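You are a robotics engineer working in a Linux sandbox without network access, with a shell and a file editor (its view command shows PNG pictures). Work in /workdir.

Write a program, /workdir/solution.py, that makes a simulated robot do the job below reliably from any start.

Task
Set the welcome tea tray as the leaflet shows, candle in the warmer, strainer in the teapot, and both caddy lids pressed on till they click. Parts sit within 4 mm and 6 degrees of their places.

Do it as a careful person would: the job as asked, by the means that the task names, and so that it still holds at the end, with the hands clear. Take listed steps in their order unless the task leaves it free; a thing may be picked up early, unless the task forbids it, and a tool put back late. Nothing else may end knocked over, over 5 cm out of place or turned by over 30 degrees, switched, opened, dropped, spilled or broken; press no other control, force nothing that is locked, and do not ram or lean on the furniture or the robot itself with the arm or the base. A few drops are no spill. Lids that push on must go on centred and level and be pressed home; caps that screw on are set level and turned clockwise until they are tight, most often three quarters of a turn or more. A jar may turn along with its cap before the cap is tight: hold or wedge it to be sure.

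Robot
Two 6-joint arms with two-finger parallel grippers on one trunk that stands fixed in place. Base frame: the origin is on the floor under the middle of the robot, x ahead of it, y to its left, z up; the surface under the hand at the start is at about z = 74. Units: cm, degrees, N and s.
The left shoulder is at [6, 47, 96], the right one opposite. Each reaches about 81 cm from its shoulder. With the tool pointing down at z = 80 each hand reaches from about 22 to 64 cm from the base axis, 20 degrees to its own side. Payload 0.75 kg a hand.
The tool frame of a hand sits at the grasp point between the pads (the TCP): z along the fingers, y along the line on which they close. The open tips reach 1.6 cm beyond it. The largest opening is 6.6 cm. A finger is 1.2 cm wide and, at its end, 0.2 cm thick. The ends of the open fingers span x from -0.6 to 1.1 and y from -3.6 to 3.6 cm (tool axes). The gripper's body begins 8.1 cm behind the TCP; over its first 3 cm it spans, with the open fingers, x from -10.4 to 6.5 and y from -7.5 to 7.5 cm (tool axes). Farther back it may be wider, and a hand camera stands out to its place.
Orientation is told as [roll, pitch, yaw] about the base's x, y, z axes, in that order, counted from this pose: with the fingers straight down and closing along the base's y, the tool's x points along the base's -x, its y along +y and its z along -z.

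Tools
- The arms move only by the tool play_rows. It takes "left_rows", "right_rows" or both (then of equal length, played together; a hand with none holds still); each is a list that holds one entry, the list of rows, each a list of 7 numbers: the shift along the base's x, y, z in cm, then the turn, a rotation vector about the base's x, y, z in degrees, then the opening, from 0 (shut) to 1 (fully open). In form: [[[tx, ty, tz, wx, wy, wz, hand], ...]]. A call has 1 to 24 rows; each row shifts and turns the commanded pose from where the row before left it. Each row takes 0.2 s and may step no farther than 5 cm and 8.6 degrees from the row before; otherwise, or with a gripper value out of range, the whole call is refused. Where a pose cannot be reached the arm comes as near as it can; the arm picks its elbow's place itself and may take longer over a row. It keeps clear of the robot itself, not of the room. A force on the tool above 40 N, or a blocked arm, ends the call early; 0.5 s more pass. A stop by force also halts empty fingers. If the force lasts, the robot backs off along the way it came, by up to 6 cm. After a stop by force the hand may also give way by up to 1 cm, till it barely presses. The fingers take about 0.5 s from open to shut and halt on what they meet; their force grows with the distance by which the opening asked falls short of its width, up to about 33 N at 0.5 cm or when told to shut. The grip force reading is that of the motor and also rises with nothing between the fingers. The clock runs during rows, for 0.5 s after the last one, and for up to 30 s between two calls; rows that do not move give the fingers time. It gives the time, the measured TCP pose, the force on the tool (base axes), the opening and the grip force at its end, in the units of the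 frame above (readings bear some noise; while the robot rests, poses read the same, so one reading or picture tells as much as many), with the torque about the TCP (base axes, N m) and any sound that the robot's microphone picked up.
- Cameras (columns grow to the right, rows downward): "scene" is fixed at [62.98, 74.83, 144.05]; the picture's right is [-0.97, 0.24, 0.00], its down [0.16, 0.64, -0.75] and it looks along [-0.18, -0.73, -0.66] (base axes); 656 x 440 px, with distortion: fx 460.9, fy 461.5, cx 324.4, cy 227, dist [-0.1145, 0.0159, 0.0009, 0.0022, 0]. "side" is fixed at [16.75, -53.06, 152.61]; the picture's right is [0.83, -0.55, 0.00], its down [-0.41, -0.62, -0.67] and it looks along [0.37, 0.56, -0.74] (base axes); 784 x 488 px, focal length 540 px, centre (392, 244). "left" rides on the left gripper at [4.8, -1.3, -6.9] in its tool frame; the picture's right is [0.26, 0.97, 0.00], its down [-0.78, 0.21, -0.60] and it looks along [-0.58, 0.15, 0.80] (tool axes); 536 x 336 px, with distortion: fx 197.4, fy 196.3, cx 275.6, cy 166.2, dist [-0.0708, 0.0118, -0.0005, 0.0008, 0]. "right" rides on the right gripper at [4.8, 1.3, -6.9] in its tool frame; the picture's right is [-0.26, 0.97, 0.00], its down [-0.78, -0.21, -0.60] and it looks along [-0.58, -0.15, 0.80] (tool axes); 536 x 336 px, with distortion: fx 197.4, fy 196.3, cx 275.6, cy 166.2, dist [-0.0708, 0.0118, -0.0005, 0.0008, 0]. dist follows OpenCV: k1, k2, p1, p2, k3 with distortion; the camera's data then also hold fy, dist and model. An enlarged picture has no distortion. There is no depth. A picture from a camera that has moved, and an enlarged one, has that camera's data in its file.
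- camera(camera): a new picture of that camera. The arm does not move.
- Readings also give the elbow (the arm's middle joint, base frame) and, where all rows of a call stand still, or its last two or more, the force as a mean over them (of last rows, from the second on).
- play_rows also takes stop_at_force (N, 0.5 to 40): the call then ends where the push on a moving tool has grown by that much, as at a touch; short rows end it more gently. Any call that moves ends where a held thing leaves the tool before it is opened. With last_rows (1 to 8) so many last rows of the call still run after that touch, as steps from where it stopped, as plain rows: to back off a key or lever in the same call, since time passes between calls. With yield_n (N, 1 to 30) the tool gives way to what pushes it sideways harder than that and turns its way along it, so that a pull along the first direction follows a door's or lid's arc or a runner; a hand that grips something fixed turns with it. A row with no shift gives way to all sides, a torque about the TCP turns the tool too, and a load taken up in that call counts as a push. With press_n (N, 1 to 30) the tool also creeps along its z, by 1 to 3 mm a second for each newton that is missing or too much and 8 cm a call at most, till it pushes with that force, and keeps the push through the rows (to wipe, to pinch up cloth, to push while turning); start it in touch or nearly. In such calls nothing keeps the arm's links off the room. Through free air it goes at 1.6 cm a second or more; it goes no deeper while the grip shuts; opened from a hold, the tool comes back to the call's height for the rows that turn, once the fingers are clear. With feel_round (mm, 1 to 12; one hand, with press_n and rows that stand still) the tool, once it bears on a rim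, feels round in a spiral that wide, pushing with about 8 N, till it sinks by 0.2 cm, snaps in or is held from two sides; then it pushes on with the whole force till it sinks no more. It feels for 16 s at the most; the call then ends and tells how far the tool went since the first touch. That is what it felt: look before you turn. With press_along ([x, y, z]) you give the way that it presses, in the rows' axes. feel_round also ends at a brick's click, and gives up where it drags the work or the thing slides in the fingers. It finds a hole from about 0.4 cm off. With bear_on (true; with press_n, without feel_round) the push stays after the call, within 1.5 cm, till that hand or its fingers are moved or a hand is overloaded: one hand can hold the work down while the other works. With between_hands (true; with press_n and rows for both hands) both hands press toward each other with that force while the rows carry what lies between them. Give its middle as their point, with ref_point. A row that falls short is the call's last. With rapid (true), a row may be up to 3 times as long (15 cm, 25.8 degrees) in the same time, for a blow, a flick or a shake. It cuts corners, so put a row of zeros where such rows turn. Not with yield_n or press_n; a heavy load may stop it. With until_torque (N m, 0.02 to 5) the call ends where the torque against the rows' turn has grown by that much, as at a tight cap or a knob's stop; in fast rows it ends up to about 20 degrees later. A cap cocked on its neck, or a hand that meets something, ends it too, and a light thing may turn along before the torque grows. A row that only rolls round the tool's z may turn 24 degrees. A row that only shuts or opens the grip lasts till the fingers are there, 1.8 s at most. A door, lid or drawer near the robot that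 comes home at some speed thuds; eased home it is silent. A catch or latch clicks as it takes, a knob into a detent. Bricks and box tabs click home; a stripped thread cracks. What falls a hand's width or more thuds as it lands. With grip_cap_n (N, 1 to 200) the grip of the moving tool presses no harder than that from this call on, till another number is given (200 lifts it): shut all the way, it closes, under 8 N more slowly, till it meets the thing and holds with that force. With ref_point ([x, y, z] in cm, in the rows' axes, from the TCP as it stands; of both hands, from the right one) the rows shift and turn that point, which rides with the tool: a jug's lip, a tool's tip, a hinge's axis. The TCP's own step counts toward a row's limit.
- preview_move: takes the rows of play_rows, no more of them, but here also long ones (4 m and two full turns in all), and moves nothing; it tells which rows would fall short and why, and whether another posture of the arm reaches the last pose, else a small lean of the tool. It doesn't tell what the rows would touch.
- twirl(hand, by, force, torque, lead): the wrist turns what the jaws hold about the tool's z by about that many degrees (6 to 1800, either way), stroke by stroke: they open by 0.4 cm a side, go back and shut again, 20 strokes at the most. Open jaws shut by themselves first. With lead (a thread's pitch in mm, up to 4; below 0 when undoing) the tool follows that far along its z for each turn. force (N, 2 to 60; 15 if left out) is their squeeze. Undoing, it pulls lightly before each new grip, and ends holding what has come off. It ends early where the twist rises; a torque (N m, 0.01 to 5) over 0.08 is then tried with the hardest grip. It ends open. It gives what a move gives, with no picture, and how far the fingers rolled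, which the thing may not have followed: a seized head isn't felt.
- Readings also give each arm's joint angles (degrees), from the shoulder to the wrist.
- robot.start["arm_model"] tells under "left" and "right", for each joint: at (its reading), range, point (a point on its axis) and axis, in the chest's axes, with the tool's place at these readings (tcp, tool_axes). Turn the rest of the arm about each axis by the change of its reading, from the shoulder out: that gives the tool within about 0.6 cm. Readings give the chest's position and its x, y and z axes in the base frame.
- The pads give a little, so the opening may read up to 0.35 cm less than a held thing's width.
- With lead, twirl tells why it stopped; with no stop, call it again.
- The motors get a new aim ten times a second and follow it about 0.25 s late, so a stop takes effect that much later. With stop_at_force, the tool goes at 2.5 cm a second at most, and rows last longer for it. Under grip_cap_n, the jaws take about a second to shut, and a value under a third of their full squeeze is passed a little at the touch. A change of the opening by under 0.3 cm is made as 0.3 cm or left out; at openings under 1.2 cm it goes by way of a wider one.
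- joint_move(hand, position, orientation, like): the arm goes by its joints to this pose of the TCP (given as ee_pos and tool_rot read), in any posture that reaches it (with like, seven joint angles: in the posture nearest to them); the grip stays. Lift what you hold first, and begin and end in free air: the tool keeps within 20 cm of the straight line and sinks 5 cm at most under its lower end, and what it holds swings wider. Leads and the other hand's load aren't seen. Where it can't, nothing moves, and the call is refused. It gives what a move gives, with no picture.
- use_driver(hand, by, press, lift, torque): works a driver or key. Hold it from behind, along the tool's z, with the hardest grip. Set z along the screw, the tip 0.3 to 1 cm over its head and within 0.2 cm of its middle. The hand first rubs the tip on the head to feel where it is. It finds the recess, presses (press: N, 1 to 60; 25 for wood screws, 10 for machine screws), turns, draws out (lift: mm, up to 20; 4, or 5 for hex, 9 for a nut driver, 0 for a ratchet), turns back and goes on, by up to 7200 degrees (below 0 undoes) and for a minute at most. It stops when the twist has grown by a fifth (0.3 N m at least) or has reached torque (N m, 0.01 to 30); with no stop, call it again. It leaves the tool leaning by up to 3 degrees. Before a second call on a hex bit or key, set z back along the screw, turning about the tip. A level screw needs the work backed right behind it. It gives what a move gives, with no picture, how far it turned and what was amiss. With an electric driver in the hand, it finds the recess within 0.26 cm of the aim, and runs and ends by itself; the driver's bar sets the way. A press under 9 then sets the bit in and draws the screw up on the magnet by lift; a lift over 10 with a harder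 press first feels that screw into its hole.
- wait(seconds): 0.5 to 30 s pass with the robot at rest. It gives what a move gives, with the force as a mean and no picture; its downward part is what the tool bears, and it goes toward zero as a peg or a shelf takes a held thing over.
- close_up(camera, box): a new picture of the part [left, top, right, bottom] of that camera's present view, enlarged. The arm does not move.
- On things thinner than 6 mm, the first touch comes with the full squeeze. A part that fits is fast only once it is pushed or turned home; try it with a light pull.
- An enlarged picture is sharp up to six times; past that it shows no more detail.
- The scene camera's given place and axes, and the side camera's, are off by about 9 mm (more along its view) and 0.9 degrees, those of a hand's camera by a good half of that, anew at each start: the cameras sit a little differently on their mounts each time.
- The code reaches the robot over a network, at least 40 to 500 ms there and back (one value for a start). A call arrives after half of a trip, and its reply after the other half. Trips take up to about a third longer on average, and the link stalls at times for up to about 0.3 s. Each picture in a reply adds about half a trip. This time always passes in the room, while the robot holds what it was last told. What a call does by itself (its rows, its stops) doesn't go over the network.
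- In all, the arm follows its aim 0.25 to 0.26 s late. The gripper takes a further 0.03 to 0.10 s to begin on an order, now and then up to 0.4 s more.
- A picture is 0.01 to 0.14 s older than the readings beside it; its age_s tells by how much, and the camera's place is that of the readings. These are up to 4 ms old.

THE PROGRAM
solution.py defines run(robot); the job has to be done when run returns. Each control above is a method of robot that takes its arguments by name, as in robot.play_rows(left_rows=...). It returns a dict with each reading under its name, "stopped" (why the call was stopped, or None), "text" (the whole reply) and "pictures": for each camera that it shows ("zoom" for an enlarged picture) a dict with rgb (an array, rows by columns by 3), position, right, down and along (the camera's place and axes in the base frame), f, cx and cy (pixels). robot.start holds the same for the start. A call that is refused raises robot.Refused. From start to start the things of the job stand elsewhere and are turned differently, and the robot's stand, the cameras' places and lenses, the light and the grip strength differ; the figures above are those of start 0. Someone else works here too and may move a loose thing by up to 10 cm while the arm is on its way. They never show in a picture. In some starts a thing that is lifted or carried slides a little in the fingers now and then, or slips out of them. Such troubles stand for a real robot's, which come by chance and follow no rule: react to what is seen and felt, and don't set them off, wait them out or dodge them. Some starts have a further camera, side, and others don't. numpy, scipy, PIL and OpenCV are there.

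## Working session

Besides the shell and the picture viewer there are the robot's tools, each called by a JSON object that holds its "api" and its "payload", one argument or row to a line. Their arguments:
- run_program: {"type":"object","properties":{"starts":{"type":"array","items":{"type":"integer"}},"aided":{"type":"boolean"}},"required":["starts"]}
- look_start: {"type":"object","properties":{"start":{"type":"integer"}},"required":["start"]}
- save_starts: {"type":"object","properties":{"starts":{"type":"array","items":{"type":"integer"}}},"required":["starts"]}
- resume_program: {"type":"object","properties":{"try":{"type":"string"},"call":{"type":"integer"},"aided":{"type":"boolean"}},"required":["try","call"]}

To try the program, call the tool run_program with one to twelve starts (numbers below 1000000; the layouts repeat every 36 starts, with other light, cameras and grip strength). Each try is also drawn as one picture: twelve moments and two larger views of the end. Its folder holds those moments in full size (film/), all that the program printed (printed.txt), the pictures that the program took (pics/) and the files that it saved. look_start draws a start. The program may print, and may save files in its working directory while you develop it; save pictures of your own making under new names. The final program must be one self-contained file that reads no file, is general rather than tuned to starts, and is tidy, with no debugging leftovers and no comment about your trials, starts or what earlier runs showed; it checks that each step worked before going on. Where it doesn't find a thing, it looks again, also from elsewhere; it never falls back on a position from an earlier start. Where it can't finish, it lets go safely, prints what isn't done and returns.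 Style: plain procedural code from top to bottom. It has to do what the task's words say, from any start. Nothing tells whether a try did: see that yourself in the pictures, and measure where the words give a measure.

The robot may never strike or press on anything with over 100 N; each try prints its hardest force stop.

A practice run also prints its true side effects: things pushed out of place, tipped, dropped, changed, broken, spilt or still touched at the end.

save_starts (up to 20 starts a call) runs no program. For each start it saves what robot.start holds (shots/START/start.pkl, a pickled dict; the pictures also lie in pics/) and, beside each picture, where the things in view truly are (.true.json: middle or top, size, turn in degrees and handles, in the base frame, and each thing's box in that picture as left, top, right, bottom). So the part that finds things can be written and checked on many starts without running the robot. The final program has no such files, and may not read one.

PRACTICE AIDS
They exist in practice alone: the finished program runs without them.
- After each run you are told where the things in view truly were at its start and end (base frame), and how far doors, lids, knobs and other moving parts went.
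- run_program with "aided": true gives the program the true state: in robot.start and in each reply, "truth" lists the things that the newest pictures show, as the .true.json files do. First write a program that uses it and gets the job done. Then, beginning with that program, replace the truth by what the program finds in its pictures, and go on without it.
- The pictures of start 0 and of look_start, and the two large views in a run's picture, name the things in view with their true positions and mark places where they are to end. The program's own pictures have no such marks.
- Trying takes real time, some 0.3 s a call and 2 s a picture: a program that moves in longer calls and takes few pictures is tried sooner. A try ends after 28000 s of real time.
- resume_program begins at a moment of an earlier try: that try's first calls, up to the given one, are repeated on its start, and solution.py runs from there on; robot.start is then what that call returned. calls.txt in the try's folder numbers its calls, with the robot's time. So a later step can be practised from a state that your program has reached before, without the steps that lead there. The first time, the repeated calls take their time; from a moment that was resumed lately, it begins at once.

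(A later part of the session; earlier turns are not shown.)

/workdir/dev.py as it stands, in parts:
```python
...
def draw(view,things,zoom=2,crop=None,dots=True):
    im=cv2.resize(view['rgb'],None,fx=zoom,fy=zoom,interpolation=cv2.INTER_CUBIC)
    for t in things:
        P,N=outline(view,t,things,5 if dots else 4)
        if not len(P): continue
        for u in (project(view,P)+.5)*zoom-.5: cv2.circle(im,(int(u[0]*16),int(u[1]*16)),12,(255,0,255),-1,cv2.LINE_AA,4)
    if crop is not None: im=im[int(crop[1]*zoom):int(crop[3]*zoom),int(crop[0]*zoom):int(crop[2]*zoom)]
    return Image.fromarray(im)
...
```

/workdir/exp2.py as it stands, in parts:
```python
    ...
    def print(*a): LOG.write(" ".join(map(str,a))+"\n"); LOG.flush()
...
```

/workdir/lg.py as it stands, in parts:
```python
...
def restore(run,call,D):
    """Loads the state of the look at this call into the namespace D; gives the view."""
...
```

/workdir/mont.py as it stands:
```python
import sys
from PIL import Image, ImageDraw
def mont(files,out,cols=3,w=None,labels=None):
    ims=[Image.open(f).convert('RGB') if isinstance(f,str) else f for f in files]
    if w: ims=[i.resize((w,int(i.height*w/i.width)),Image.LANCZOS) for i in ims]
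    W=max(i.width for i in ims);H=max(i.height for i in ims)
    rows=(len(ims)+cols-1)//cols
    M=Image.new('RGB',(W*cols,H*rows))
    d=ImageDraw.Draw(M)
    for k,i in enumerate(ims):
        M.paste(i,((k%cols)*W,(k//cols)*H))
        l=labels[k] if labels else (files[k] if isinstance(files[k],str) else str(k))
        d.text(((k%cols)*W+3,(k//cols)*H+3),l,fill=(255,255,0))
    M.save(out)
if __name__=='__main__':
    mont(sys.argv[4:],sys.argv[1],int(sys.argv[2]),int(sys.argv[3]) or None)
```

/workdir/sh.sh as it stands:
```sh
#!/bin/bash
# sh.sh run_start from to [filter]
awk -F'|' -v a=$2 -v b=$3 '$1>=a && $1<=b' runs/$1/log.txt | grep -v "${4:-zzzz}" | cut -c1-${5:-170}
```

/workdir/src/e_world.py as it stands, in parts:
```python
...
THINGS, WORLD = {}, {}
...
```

```bash
cd /workdir; ./sh.sh 014_start90 17 260 'lower\|in hand\|locate\|sprang\|grip miss' 170;  tail -4 runs/014_start90/log.txt | cut -c1-400; echo;  ./sh.sh 014_start97 17 130 'lower\|in hand\|sprang\|grip miss' 170
```

```text
30|   first place candle 1.8 -> inf
30|candle -> candle left cost 2.5 tilt 6 spot False
37|  set down candle candle [38.88 32.49 74.40]
47|   down? [-0.03  0.03  0.06] highest 0.12 lean 2.1
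50|   let go level 0.84 [-0.03  0.02  0.01] askew 0.85 [-0.02  0.03  0.02] lean 0.9 turn 0.0
50|   seat candle lost False
50|warmer -> warmer left cost 3.1 tilt 24 spot False
57|  set down warmer warmer [64.18 14.28 74.76]
68|   down? [-0.02 -0.02  0.15] highest 0.21 lean 0.7
71|   let go level 0.72 [-0.07 -0.00 -0.03] askew 0.72 [-0.07 -0.01 -0.04] lean 0.4 turn 0.0
71|   seat warmer lost False
71|ring -> ring left cost 3.2 tilt 24 spot False
80|  set down ring ring [64.08 14.34 78.25]
91|   down? [-0.07 -0.06  0.07] highest 0.12 lean 0.7
94|   let go level 0.79 [-0.09 -0.06  0.02] askew 0.80 [-0.10 -0.06  0.03] lean 0.3 turn 0.0
94|   seat ring lost False
94|teapot -> teapot left cost 8.1 tilt 24 spot True
102|  set down teapot None [50.00 32.50 74.00]
108|   down? [ 0.46 -0.18  0.35] highest 0.36 lean 0.2
113|   down? [0.57 0.11 0.40] highest 0.41 lean 0.2
118|   down? [ 0.52 -0.21  0.39] highest 0.42 lean 0.5
119|  set down teapot None [50.00 32.50 74.00]
125|   down? [ 0.54 -0.07  0.42] highest 0.46 lean 0.6
130|   down? [ 0.58 -0.27  0.49] highest 0.51 lean 0.5
135|   down? [ 0.44 -0.15  0.47] highest 0.50 lean 0.5
136|  set down teapot None [50.00 32.50 74.00]
142|   down? [ 0.57 -0.26  0.47] highest 0.48 lean 0.1
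148|   down? [ 0.66 -0.11  0.50] highest 0.52 lean 0.3
153|   down? [0.31 0.02 0.48] highest 0.51 lean 0.6
154|  set down teapot None [50.00 32.50 74.00]
160|   down? [ 0.75 -0.32  0.49] highest 0.50 lean 0.2
165|   down? [0.49 0.22 0.47] highest 0.48 lean 0.2
170|   down? [ 0.39 -0.27  0.48] highest 0.51 lean 0.5
171|  set down teapot None [50.00 32.50 74.00]
177|   down? [0.74 0.02 0.51] highest 0.55 lean 0.7
183|   down? [ 0.40 -0.13  0.46] highest 0.48 lean 0.3
188|   down? [ 0.52 -0.49  0.45] highest 0.48 lean 0.5
189|  set down teapot None [50.00 32.50 74.00]
195|   down? [0.39 0.16 0.47] highest 0.49 lean 0.4
200|   down? [ 0.35 -0.30  0.42] highest 0.44 lean 0.5
205|   down? [ 0.72 -0.29  0.45] highest 0.49 lean 0.8
206|  set down teapot None [50.00 32.50 74.00]
212|   down? [ 0.43 -0.13  0.43] highest 0.44 lean 0.2
217|   down? [ 0.71 -0.50  0.44] highest 0.46 lean 0.3
222|   down? [0.67 0.01 0.46] highest 0.49 lean 0.5
230|   let go level 0.69 [ 0.12 -0.20  0.19] askew 0.69 [ 0.08 -0.20  0.25] lean 0.7 turn 0.0
230|   seat None lost False
231|END ['teapot in its place', 'strainer in its place', 'lid in its place', 'green in its place', 'red in its place', 'cap 1 in its place', 'cap 2 in its place', 'cup 1 
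231|real 1302 cpu 29
230|   let go level 0.69 [ 0.12 -0.20  0.19] askew 0.69 [ 0.08 -0.20  0.25] lean 0.7 turn 0.0
230|   seat None lost False
231|END ['teapot in its place', 'strainer in its place', 'lid in its place', 'green in its place', 'red in its place', 'cap 1 in its place', 'cap 2 in its place', 'cup 1 in its place', 'cup 2 in its place', 'milk 1 in its place', 'milk 2 in its place', 'cap 1 clicked', 'cap 2 clicked']
231|real 1302 cpu 29

30|   first place candle 1.8 -> inf
30|candle -> candle left cost 2.5 tilt 6 spot False
32|   LOST candle 0.12 95
32|   locate 0.24 [ 2.05  0.24  0.00 -0.00  0.00  0.00]
32|TROUBLE the candle is not where it was
34|find candle left [31.27  1.45 74.00]
36|   recognise level 0.11 [30.48  1.37 74.00] False
36|   recognise askew 0.18 [29.61  1.23 73.78] lean 1
36|   recognise level 0.73 [38.38 -0.36 74.00] False
36|   recognise askew 0.73 [38.46 -0.42 73.84] lean 1
36|   recognise askew 0.71 [37.97 -0.23 74.63] lean 3
36|warmer -> warmer left cost 2.5 tilt 18 spot False
38|   locate 0.82 [ 0.01 -0.01 -0.00 -0.03 -0.01 -0.00]
41|   locate 0.75 [-0.00 -0.00 -0.00 -0.03  0.04  0.00]
43|  set down warmer warmer [56.14  4.19 74.77]
52|   down? [ 0.18 -0.09  0.68] highest 0.71 lean 0.4
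57|   down? [-0.05 -0.08  0.01] highest 0.09 lean 1.0
60|   let go level 0.83 [-0.11 -0.07 -0.03] askew 0.84 [-0.12 -0.07 -0.03] lean 0.6 turn 0.0
60|   seat warmer lost False
60|green -> green right cost 2.6 tilt 30 spot False
63|   locate 0.54 [-0.00  0.00  0.01  0.01 -0.02 -0.00]
66|   locate 0.73 [ 0.00  0.01  0.00  0.03 -0.05 -0.00]
68|  set down green green [58.52 -6.71 74.77]
79|   down? [-0.02  0.13  0.72] highest 0.80 lean 2.1
86|   down? [ 0.04 -0.07  0.73] highest 0.73 lean 0.1
93|   down? [ 0.05 -0.02  0.88] highest 0.99 lean 2.9
94|  set down green green [58.52 -6.69 74.77]
103|   down? [-0.06 -0.12  0.04] highest 0.05 lean 0.2
106|   let go level 0.79 [-0.07 -0.03  0.01] askew 0.80 [-0.11 -0.04  0.02] lean 0.4 turn 0.0
106|   seat green lost False
106|red -> red right cost 1.7 tilt 18 spot False
108|   locate 0.74 [-0.01 -0.00  0.01  0.01 -0.03 -0.00]
111|   locate 0.77 [ 0.00  0.00  0.00  0.02 -0.05  0.00]
113|  set down red red [ 59.19 -13.74  74.77]
121|   down? [-0.13  0.05 -0.09] highest -0.07 lean 0.4
124|   let go level 0.73 [-0.12  0.08  0.02] askew 0.73 [-0.12  0.10  0.08] lean 0.7 turn 0.0
124|   seat red lost False
124|cap 1 -> cap 1 right cost 3.2 tilt 24 spot False
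126|   locate 0.70 [-0.00  0.00  0.00  0.01 -0.00  0.00]
130|   locate 0.77 [-0.00  0.00  0.00  0.02 -0.01  0.00]
```

```bash
cd /workdir; export OMP_NUM_THREADS=1 OPENBLAS_NUM_THREADS=1; ./sh.sh 014_start90 94 119 '>>' 170; cat > /tmp/a.py <<'E'
import sys; sys.path.insert(0,'/workdir')
import dev; from lg import *
from dev import *
ims=[]
for run,call in (('014_start90',108),('014_start90',230),('014_start85',76),('014_start85',228)):
    v=restore(run,call,vars(dev))
    print(run,call,[(t['name'],t['centre'],t.get('foot_top_z'),t.get('yaw'),{k:t[k] for k in t if k not in('name','centre','foot_top_z','yaw','box','size')}) for t in v['truth'] if t['name'] in ('green teapot','warmer candle','white tea cup','teapot warmer')])
    print({n:t['pose'][:3,3] for n,t in dev.THINGS.items() if n in('teapot','candle','warmer')})
    ims.append(draw(v,list(dev.THINGS.values()),2))
W,H=ims[0].size
o=Image.new('RGB',(2*W,2*H))
for k,i in enumerate(ims): o.paste(i,((k%2)*W,(k//2)*H))
o.save('/tmp/o.png')
E
python3 /tmp/a.py
```

```text
94|   let go level 0.79 [-0.09 -0.06  0.02] askew 0.80 [-0.10 -0.06  0.03] lean 0.3 turn 0.0
94|   seat ring lost False
94|teapot -> teapot left cost 8.1 tilt 24 spot True
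96|   locate 0.74 [-0.01 -0.00  0.02 -0.02 -0.02 -0.22]
100|   locate 0.73 [-0.01 -0.01  0.01 -0.05 -0.00 -0.03]
101|   grip miss [-0.06 -0.09  0.00] width 5.85
102|  set down teapot None [50.00 32.50 74.00]
104|   in hand 0.69 [ 0.03  0.01  0.08  0.10 -0.14 -0.24]
106|   lower from [ 0.03 -0.12  0.44] to -0.15 left [ 0.24 -0.22  0.23]
107|   lower from [ 0.03 -0.12  0.44] to -0.45 left [ 0.60 -0.28  0.21]
108|   in hand 0.72 [ 0.06  0.00 -0.03  0.00  0.52  0.07]
108|   down? [ 0.46 -0.18  0.35] highest 0.36 lean 0.2
111|   lower from [0.14 0.17 0.46] to -0.15 left [0.38 0.15 0.34]
112|   lower from [0.14 0.17 0.46] to -0.45 left [0.63 0.07 0.31]
113|   in hand 0.74 [ 0.00  0.00 -0.00 -0.05  0.02 -0.03]
113|   down? [0.57 0.11 0.40] highest 0.41 lean 0.2
116|   lower from [0.05 0.06 0.46] to -0.15 left [ 0.34 -0.11  0.39]
117|   lower from [0.05 0.06 0.46] to -0.45 left [ 0.70 -0.26  0.30]
118|   in hand 0.72 [ 0.12  0.01 -0.06 -0.06  1.09  0.01]
118|   down? [ 0.52 -0.21  0.39] highest 0.42 lean 0.5
119|  set down teapot None [50.00 32.50 74.00]
014_start90 108 [('teapot warmer', [63.9, 14.7, 76.7], [74.6, 78.8], -124.0, {'tilt': 0}), ('warmer candle', [63.9, 14.7, 75.8], [75.0, 76.6], 159.0, {'tilt': 0}), ('green teapot', [50.4, 32.9, 77.7], [74.0, 81.5], 90.0, {'tilt': 0}), ('white tea cup', [59.0, -21.9, 76.6], [74.0, 79.2], -120.0, {'tilt': 0}), ('white tea cup', [68.4, -25.1, 76.6], [74.0, 79.2], -56.0, {'tilt': 0})]
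{'candle': array([64.03, 14.34, 75.15]), 'teapot': array([50.59, 32.24, 74.25]), 'warmer': array([64.09, 14.41, 74.71])}
014_start90 230 [('teapot warmer', [63.9, 14.7, 76.7], [74.6, 78.8], -124.0, {'tilt': 0}), ('warmer candle', [63.9, 14.7, 75.8], [75.0, 76.6], 159.0, {'tilt': 0}), ('green teapot', [59.5, 32.8, 77.7], [74.0, 81.4], 85.0, {'tilt': 0}), ('white tea cup', [59.0, -21.9, 76.6], [74.0, 79.2], -120.0, {'tilt': 0}), ('white tea cup', [68.4, -25.1, 76.6], [74.0, 79.2], -56.0, {'tilt': 0})]
{'candle': array([64.06, 14.33, 75.15]), 'teapot': array([59.64, 32.37, 74.49]), 'warmer': array([64.13, 14.41, 74.7 ])}
014_start85 76 [('teapot warmer', [56.3, 9.5, 76.7], [74.6, 78.8], 122.0, {'tilt': 0}), ('warmer candle', [56.4, 9.6, 75.8], [75.0, 76.6], -10.0, {'tilt': 0}), ('green teapot', [62.4, 26.4, 77.7], [74.0, 81.4], 90.0, {'tilt': 0}), ('white tea cup', [61.4, -20.5, 76.6], [74.0, 79.2], -1.0, {'tilt': 0}), ('white tea cup', [71.8, -26.7, 76.6], [74.0, 79.2], -123.0, {'tilt': 0})]
{'candle': array([55.85, 10.05, 75.05]), 'teapot': array([61.95, 26.51, 74.01]), 'warmer': array([55.87, 10.02, 74.71])}
014_start85 228 [('teapot warmer', [56.3, 9.5, 76.7], [74.6, 78.8], 122.0, {'tilt': 0}), ('warmer candle', [56.4, 9.6, 75.8], [75.0, 76.6], -10.0, {'tilt': 0}), ('green teapot', [62.4, 26.4, 77.7], [74.0, 81.4], 90.0, {'tilt': 0}), ('white tea cup', [46.9, 0.0, 77.2], [74.6, 79.9], 22.0, {'tilt': 0}), ('white tea cup', [75.2, -30.6, 76.6], [74.0, 79.2], -164.0, {'tilt': 180})]
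{'candle': array([55.88, 10.04, 74.98]), 'teapot': array([62.  , 26.49, 74.03]), 'warmer': array([55.84, 10.  , 74.65])}
```

View /tmp/o.png

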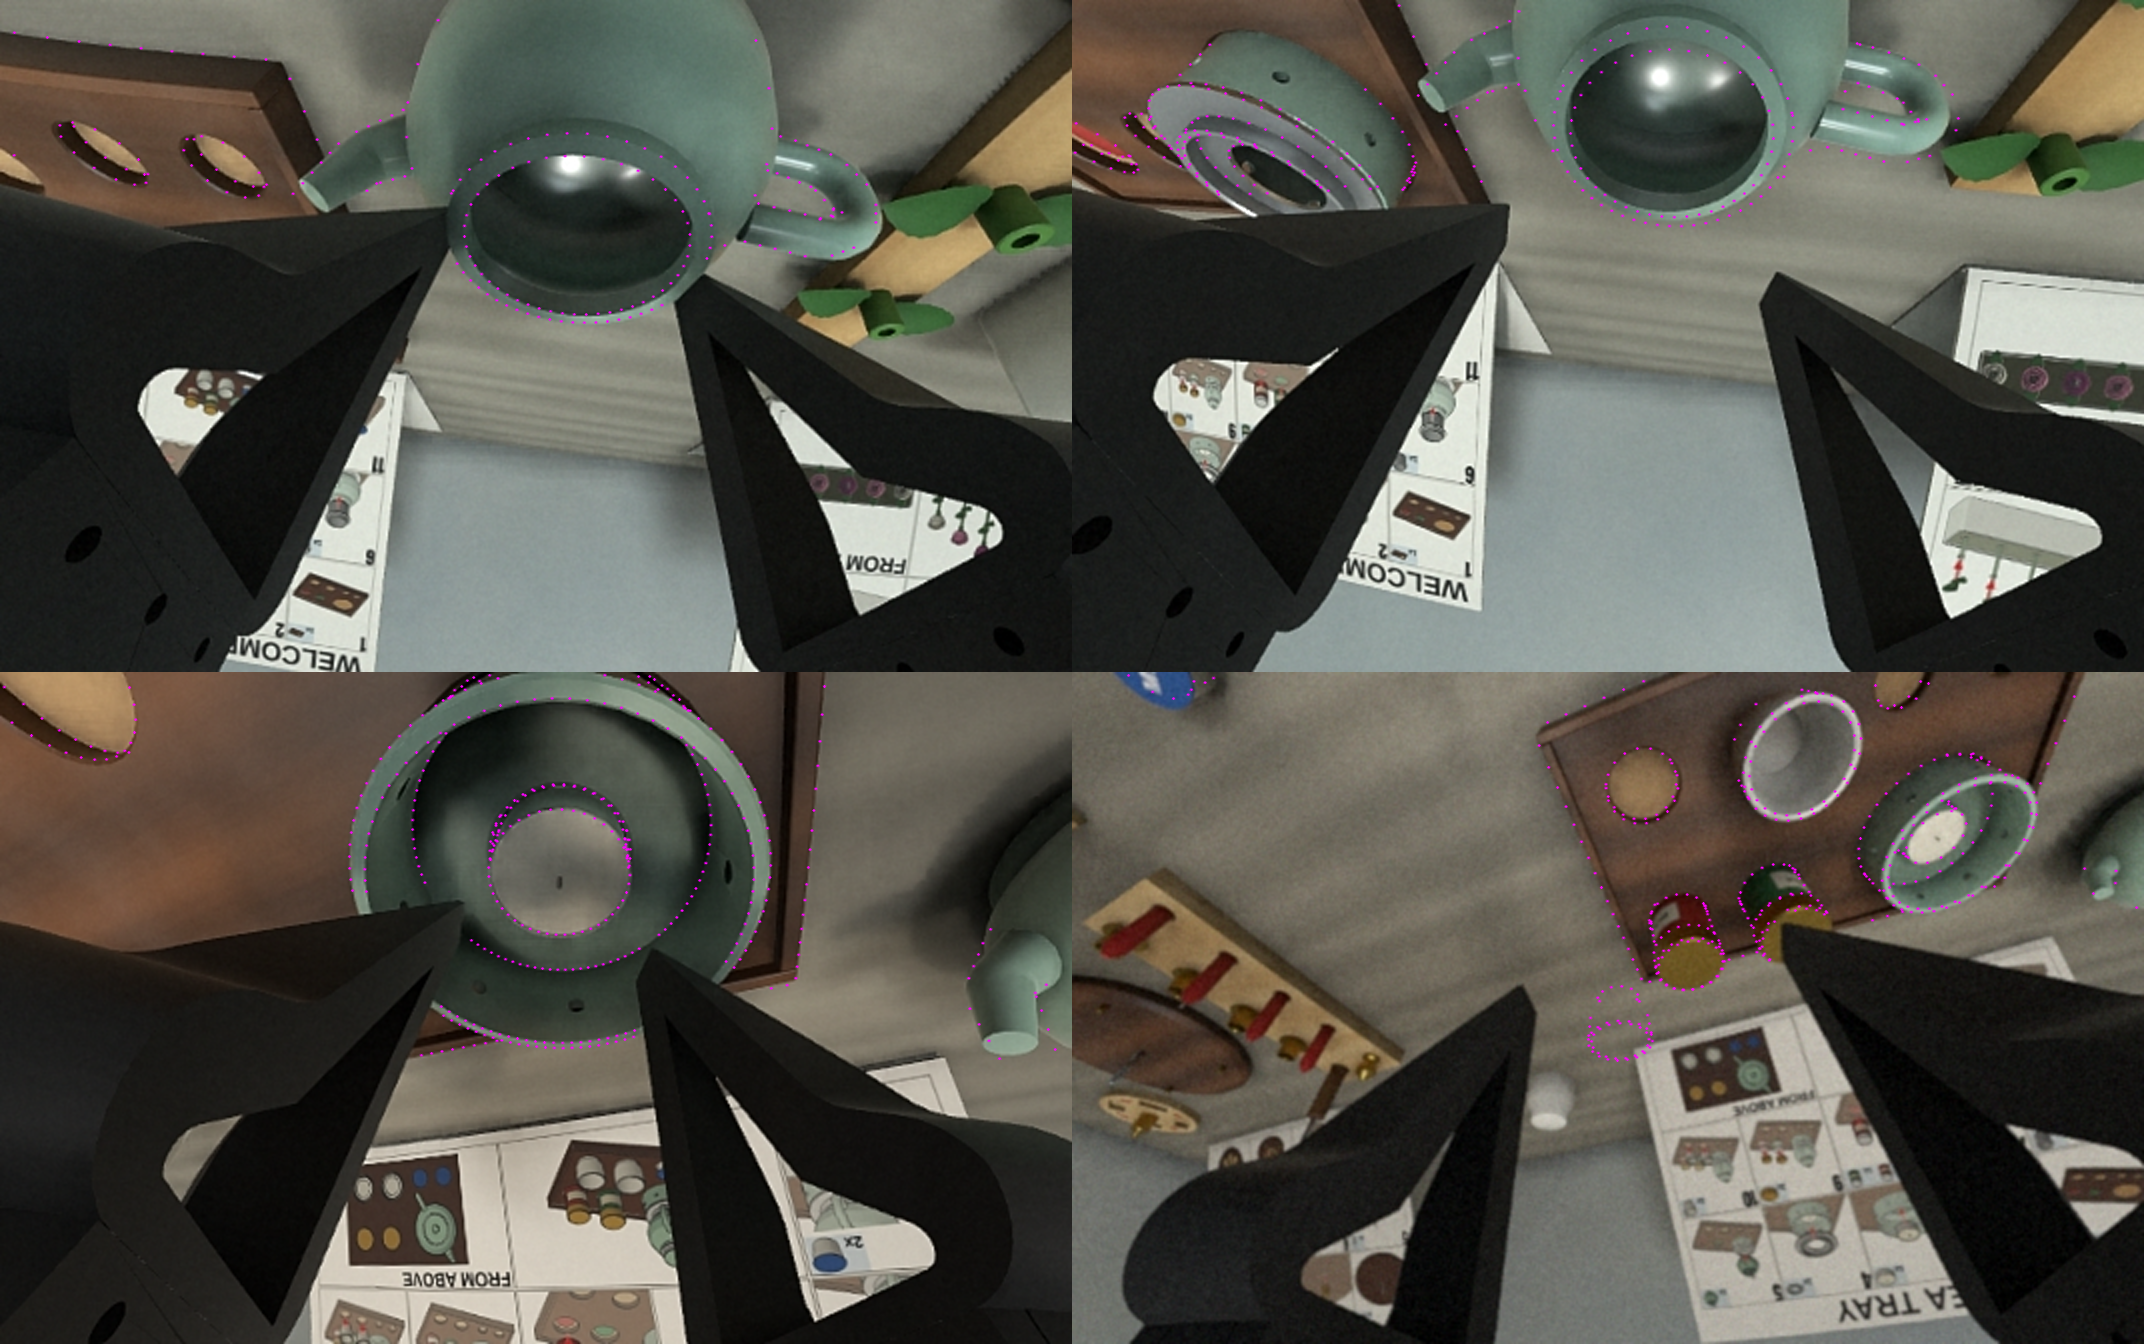

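```bash
cd /workdir; cat > stats.py <<'E'
import re,sys,glob,collections,numpy as np
np.set_printoptions(precision=2,suppress=True,linewidth=200)
att=collections.defaultdict(list); push=[]; letgo=collections.defaultdict(list); sprang=collections.defaultdict(list); inh=collections.defaultdict(list); loc=collections.defaultdict(list); wid=collections.defaultdict(list)
num=lambda s:[float(x) for x in re.findall(r'-?\d+\.\d+',s)]
for f in sorted(sum([glob.glob(f'runs/{r}_*/log.txt') for r in sys.argv[1:]],[])):
    cur=None;n=0;last=None
    for l in open(f):
        if '|' not in l: continue
        c,t=l.split('|',1)
        m=re.match(r'(\w+)( \d)? -> ',t)
        if m: cur=m[1]; n=0
        if t.startswith('  set down'): place='None' not in t
        if 'down?' in t: n+=1
        if 'sprang' in t:
            if place: att[cur].append(n)
            sprang[cur].append(num(t)[:3])
        if 'let go level' in t and place: letgo[cur].append(num(t))
        if 'in hand' in t and 'TROUBLE' not in t: inh[cur].append(num(t)[0])
        if 'locate' in t: loc[cur].append(num(t)[0])
        if 'grip miss' in t: wid[cur].append(num(t)[-1])
        if t.startswith('press'): push.append([f.split('/')[1][4:],t.strip()[6:],[]])
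        if 'push' in t and 'drift' in t: push[-1][2].append('%s:F%.0f d%.1f%s'%(t.split()[1],num(t)[2],np.hypot(*num(t.split('drift')[1])[:2]),'!' if 'snap' in t else ''))
for k in att:
    L=np.array(letgo[k])
    print('%-9s'%k,'attempts',sorted(att[k]),'\n    level min %.2f'%L[:,0].min(),'askew-level max %.2f'%(L[:,4]-L[:,0]).max(),'off max %.2f'%np.hypot(L[:,1],L[:,2]).max(),'askew z',np.percentile(L[:,7],[0,100]),'lean max',L[:,8].max(),'| in hand',np.percentile(inh[k],[0,10,50]),'locate',np.percentile(loc[k],[0,10,50]),'width',np.percentile(wid[k],[0,100]),'sprang',abs(np.array(sprang[k])).max(0))
for p in push: print(p[0],p[1],' '.join(p[2]))
E
python3 stats.py 014; ./sh.sh 014_start85 325 345 '>>' 170
```

```text
candle    attempts [1, 1, 1, 1, 1, 1, 1, 1, 2, 2, 2] 
    level min 0.60 askew-level max 0.20 off max 0.11 askew z [-0.13  0.14] lean max 5.9 | in hand [0.65 0.71 0.8 ] locate [0.24 0.58 0.7 ] width [3.64 3.69] sprang [0.12 0.24 0.08]
warmer    attempts [1, 1, 1, 1, 2, 2, 2, 2, 3, 3, 6, 7] 
    level min 0.72 askew-level max 0.03 off max 0.14 askew z [-0.1   0.03] lean max 0.8 | in hand [0.62 0.7  0.79] locate [0.65 0.7  0.76] width [0.32 0.45] sprang [0.32 0.22 0.39]
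ring      attempts [1, 1, 1, 1, 1, 1, 1, 1, 2, 9] 
    level min 0.62 askew-level max 0.03 off max 0.11 askew z [-0.09  0.12] lean max 3.1 | in hand [0.66 0.72 0.75] locate [0.14 0.64 0.71] width [0.16 0.28] sprang [0.19 0.14 0.11]
teapot    attempts [1, 1, 1, 1, 1, 1, 1, 2, 2] 
    level min 0.70 askew-level max 0.02 off max 0.27 askew z [-0.06  0.1 ] lean max 0.6 | in hand [0.63 0.7  0.73] locate [0.67 0.7  0.76] width [5.85 5.95] sprang [0.21 0.14 0.27]
strainer  attempts [1, 1, 1, 1, 1, 1, 1, 1, 2] 
    level min 0.69 askew-level max 0.01 off max 0.16 askew z [-0.1   0.05] lean max 0.9 | in hand [0.62 0.65 0.72] locate [0.66 0.68 0.77] width [4.73 4.8 ] sprang [0.15 0.12 0.21]
lid       attempts [1, 1, 1, 1, 1, 1, 1, 1, 1, 3] 
    level min 0.60 askew-level max 0.02 off max 0.40 askew z [-0.14  0.11] lean max 0.8 | in hand [0.64 0.66 0.75] locate [0.65 0.67 0.75] width [1.45 1.48] sprang [0.4  0.08 0.64]
green     attempts [1, 1, 1, 1, 1, 2, 4, 4, 4, 7, 8] 
    level min 0.70 askew-level max 0.04 off max 0.18 askew z [-0.1   0.14] lean max 1.9 | in hand [0.64 0.73 0.78] locate [0.54 0.67 0.76] width [4.24 4.29] sprang [0.55 0.07 0.19]
red       attempts [1, 1, 1, 1, 1, 1, 1, 1, 2, 3, 6] 
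    level min 0.66 askew-level max 0.02 off max 0.16 askew z [-0.13  0.14] lean max 2.3 | in hand [0.68 0.71 0.77] locate [0.61 0.67 0.74] width [4.24 4.29] sprang [0.28 0.16 0.18]
cap       attempts [1, 1, 1, 1, 1, 1, 1, 1, 1, 1, 1, 1, 1, 1, 1, 1, 1, 1, 1, 1, 2, 4] 
    level min 0.67 askew-level max 0.08 off max 0.16 askew z [0.11 0.23] lean max 0.8 | in hand [0.72 0.76 0.83] locate [0.68 0.74 0.81] width [4.62 4.7 ] sprang [0.81 0.17 0.5 ]
cup       attempts [1, 1, 1, 1, 1, 1, 1, 1, 1, 1, 1, 1, 1, 1, 1, 1, 1, 1, 1, 1, 2] 
    level min 0.78 askew-level max 0.06 off max 0.12 askew z [-0.09  0.02] lean max 0.9 | in hand [0.62 0.67 0.75] locate [0.17 0.63 0.82] width [5.53 5.68] sprang [0.34 0.13 0.25]
milk      attempts [1, 1, 1, 1, 1, 1, 1, 1, 1, 1, 1, 1, 1, 1, 1, 1, 1, 1, 1, 1, 2, 2] 
    level min 0.71 askew-level max 0.09 off max 0.15 askew z [-0.02  0.24] lean max 2.4 | in hand [0.   0.73 0.79] locate [0.67 0.7  0.77] width [3.12 3.26] sprang [0.22 0.43 0.22]
start102 cap 1 right tilt 42.0 cost 3.8 10:F11 d0.1 18:F18 d0.1 26:F26 d0.2!
start102 cap 2 right tilt 30.0 cost 2.4 10:F14 d0.1 18:F20 d0.1!
start72 cap 2 left tilt 42.0 cost 6.2 10:F14 d0.1!
start72 cap 1 right tilt 36.0 cost 3.5 10:F10 d0.0 18:F18 d0.2!
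start75 cap 2 right tilt 36.0 cost 3.3 10:F12 d0.1 18:F19 d0.1 26:F26 d0.2!
start75 cap 1 right tilt 30.0 cost 2.3 10:F12 d0.2 18:F18 d0.2!
start78 cap 1 right tilt 42.0 cost 4.0 10:F10 d0.1 18:F18 d0.1 26:F24 d0.2!
start78 cap 2 right tilt 30.0 cost 2.3 10:F12 d0.1 18:F18 d0.0 26:F24 d0.2!
start80 cap 1 right tilt 42.0 cost 3.8 10:F14 d0.2 18:F21 d0.1 26:F26 d0.2!
start80 cap 2 right tilt 30.0 cost 2.3 10:F15 d0.2!
start81 cap 1 left tilt 30.0 cost 2.9 10:F16 d0.1 18:F22 d0.1!
start81 cap 2 left tilt 36.0 cost 4.1 10:F13 d0.2 18:F19 d0.1 26:F25 d0.1!
start83 cap 1 right tilt 54.0 cost 6.9 10:F14 d0.2 18:F23 d0.4!
start83 cap 2 right tilt 36.0 cost 3.4 10:F11 d0.2 18:F20 d0.2 26:F26 d0.3!
start85 cap 1 right tilt 30.0 cost 2.6 10:F13 d0.1 18:F17 d0.1!
start85 cap 2 right tilt 18.0 cost 1.6 10:F13 d0.2 18:F20 d0.1 26:F26 d0.1!
start86 cap 1 right tilt 30.0 cost 2.4 10:F13 d0.1 18:F21 d0.1 26:F25 d0.0!
start86 cap 2 right tilt 18.0 cost 1.4 10:F10 d0.3 18:F20 d0.3 26:F26 d0.1!
start92 cap 1 right tilt 30.0 cost 2.3 10:F14 d0.1 18:F20 d0.1!
start92 cap 2 right tilt 18.0 cost 1.3 10:F14 d0.3 18:F19 d0.2 26:F29 d0.1!
start97 cap 1 right tilt 24.0 cost 2.1 10:F13 d0.0 18:F22 d0.1 26:F26 d0.2!
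start97 cap 2 right tilt 18.0 cost 1.4 10:F14 d0.3 18:F19 d0.3 26:F25 d0.2!
327|   lower from [-0.39 -0.51  1.14] to -0.15 left [-0.31 -0.07  0.99]
328|   in hand 0.77 [ 0.32  0.03 -0.00 -1.79 11.80  0.91]
328|   down? [-0.40 -0.39  0.88] highest 1.12 lean 10.6
333|   lower from [-0.02  0.05  1.42] to -0.15 left [0.10 0.00 0.12]
334|   in hand 0.00 [ 0.00 -0.00  0.00  0.00 -0.00  0.00]
334|TROUBLE the milk 1 does not show in the hand
336|  set down milk 1 milk 2 [45.77  7.76 74.74]
338|   in hand 0.71 [ 0.01  0.00  0.00  0.24  0.20 -0.13]
340|   in hand 0.77 [-0.01 -0.01  0.00  0.11 -0.17 -0.09]
342|   lower from [-0.01 -0.08  1.10] to -0.15 left [0.03 0.07 0.04]
343|   in hand 0.75 [-0.00  0.02 -0.00 -0.19 -0.21  0.20]
343|   down? [-0.03 -0.00  0.03] highest 0.05 lean 1.0
344|   sprang [-0.01  0.03 -0.00] False
```

```bash
cd /workdir; cat t_job.py; cat lay.py; cat t_mock.py
```

```text
# plays the job on the true layout without a robot
from dev import *
v0=None
def setup(s):
    THINGS.clear(); WORLD.clear(); WORLD["doubt"]=np.eye(24+6*len(KINDS))
    for h in HANDS: ARMS[h]={"errors":np.zeros(12),"opening":1.0,"width":6.6,"parked":True}
    for t in truth(s): put_on_map(t['name'],t['pose'])
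    WORLD['clutter']=np.full((132,224),20,np.float32); WORLD['front']=27.
def play_job(s,prep=None):
    setup(s); LOG.clear(); tries=collections.Counter(); t0=time.process_time(); worst=0
    if prep: prep()
    for _ in range(40):
        leg=next_leg(tries)
        if leg is None: break
        t=leg['thing']; worst=max(worst,leg['cost'])
        t.update(grip=inverse(leg['grip']),held=True,hand=leg['hand'],seat=None,goal=leg['place'],spot=leg['spot'],stalls=0)
        place,end=destination(t); t.update(held=False,seat=place,pose=end); enter(t,end,True)
        LOG.append('%s%s:%s%d/%.0f'%(t['name'].replace(' ',''),'' if place else '~',leg['hand'][0].upper(),round(180-lean(leg['grip'])),leg['cost']))
    print(s,'%.0fs'%(time.process_time()-t0),'worst %.0f'%worst,' '.join(l for l in LOG if l[0]=='[' or '~' in l or float(l.split('/')[1])>9),'OPEN' if open_places() else '',open_places() or '',flush=True)
if __name__=='__main__':
    for s in map(int,sys.argv[1:]): play_job(s)
import json,glob,pickle,numpy as np
def things(s):
    T=[]
    for f in sorted(glob.glob(f'shots/{s}/pics/*.true.json')):
        for t in json.load(open(f))['things']:
            if not any(t['name']==u['name'] and np.allclose(t['centre'],u['centre']) for u in T): T.append(t)
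    return T
if __name__=='__main__':
  import collections
  D=collections.defaultdict(list)
  for s in range(36):
    T=things(s); d=pickle.load(open(f'shots/{s}/start.pkl','rb'))
    tr=[t for t in T if t['name']=='welcome tea tray'][0]; tp=[t for t in T if t['name']=='green teapot'][0]
    print(s,len(T),tr['centre'],tr['yaw'],'pot',tp['centre'],tp['yaw'],d['pictures']['scene']['position'],d['pictures']['side']['position'] if 'side' in d['pictures'] else None, d['left_ee_pos'],d['right_ee_pos'],d['chest position'])
    for t in T: D[t['name']].append(t['centre']+t['size']+[t['yaw']])
  for k,v in D.items():
    v=np.array(v); print(k,len(v),v.min(0),v.max(0))
# kinematic mock: runs the whole control flow without pictures
from dev import *
import dev,copy
from t_job import setup
D=vars(dev)
class Mock:
    class Refused(Exception): pass
    def __init__(s): s.cmd={}; s.w={h:6.6 for h in HANDS}; s.n=0; s.t=0; s.q={}
    def reply(s,**x):
        r={'stopped':None,'text':''}; s.n+=1
        for h in s.cmd:
            aim=joint_angles(h,s.cmd[h])+SAG
            s.q[h]=np.clip(s.q.get(h,aim),aim-STICK,aim+STICK); q=s.q[h]; T=arm_poses(h,q)[1]
            r.update({h+'_ee_pos':T[:3,3].tolist(),h+'_tool_rot':Rotation.from_matrix(T[:3,:3]@DOWN).as_euler('xyz',degrees=True).tolist(),h+'_width':s.w[h],h+'_joint angles':np.insert(q,2,0).tolist(),h+'_contact_force':[0,0,0]})
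        r.update(x); return r
    def joint_move(s,hand,position,orientation,like):
        s.cmd[hand]=pose(Rotation.from_euler('xyz',orientation,degrees=True).as_matrix()@DOWN,position); return s.reply()
    def wait(s,seconds): return s.reply()
    def play_rows(s,**k):
        import inspect as I
        for h in HANDS:
            if h+'_rows' in k:
                rows=k[h+'_rows'][0]; assert len(rows)<=24
                for r in rows:
                    assert np.linalg.norm(r[:3])<=5 and np.linalg.norm(r[3:6])<=8.6,r
                    s.cmd[h]=nudged(s.cmd[h],np.array(r[:6]))
                s.t+=.5+.2*len(rows)
                s.w[h]=max(rows[-1][6]*6.6,GRIPS[s.target['kind']].width-.1 if s.target and rows[-1][6]==0 else 0)
        if any(f.function=='press_home' for f in I.stack()[:4]) and I.stack()[2].function=='aim_through' and I.stack()[3].function=='press_home': return s.reply(heard='snap')
        return s.reply()
R=Mock(); R.target=None
def survey(robot):
    keep={h:dict(a) for h,a in ARMS.items()}; setup(S); ARMS.update(keep)
    for h in HANDS: ARMS[h]['mount']=pose(np.array([[.26,.97,0],[-.78,.21,-.6],[-.58,.15,.8]]).T,(4.8,-1.3,-6.9))
    return True
def look(robot,hand): return {'hand':hand,'q':ARMS[hand]['q'],'found':{}}
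_take=D['take']
def take(robot,leg): R.target=leg['thing']; _take(robot,leg)
D.update(survey=survey,look=look,observe=lambda v,*a:{},try_pose=lambda v,t,T,d,n=0:(.8,T),take=take)
for S in map(int,sys.argv[1:]):
    LOG.clear(); R.__init__(); t0=time.process_time(); D['run'](R); print(S,R.n,'calls %.0f s'%R.t,'cpu %.0f'%(time.process_time()-t0),[l for l in LOG if 'TROUBLE' in l or 'press' in l or 'END' in l])
    if len(sys.argv)==2: print('\n'.join(LOG[:40]))
```

```bash
cd /workdir; python3 - <<'E'
from PIL import Image
import glob
ims=[Image.open(glob.glob(f'shots/{n}/pics/*scene.png')[0]).convert('RGB') for n in (11,18,19,22,25,28,30,32,35)]
W,H=ims[0].size
o=Image.new('RGB',(3*W,3*H))
for k,i in enumerate(ims): o.paste(i.resize((W,H)),((k%3)*W,(k//3)*H))
o.save('/tmp/o.png')
E
```

```text
(no output)
```

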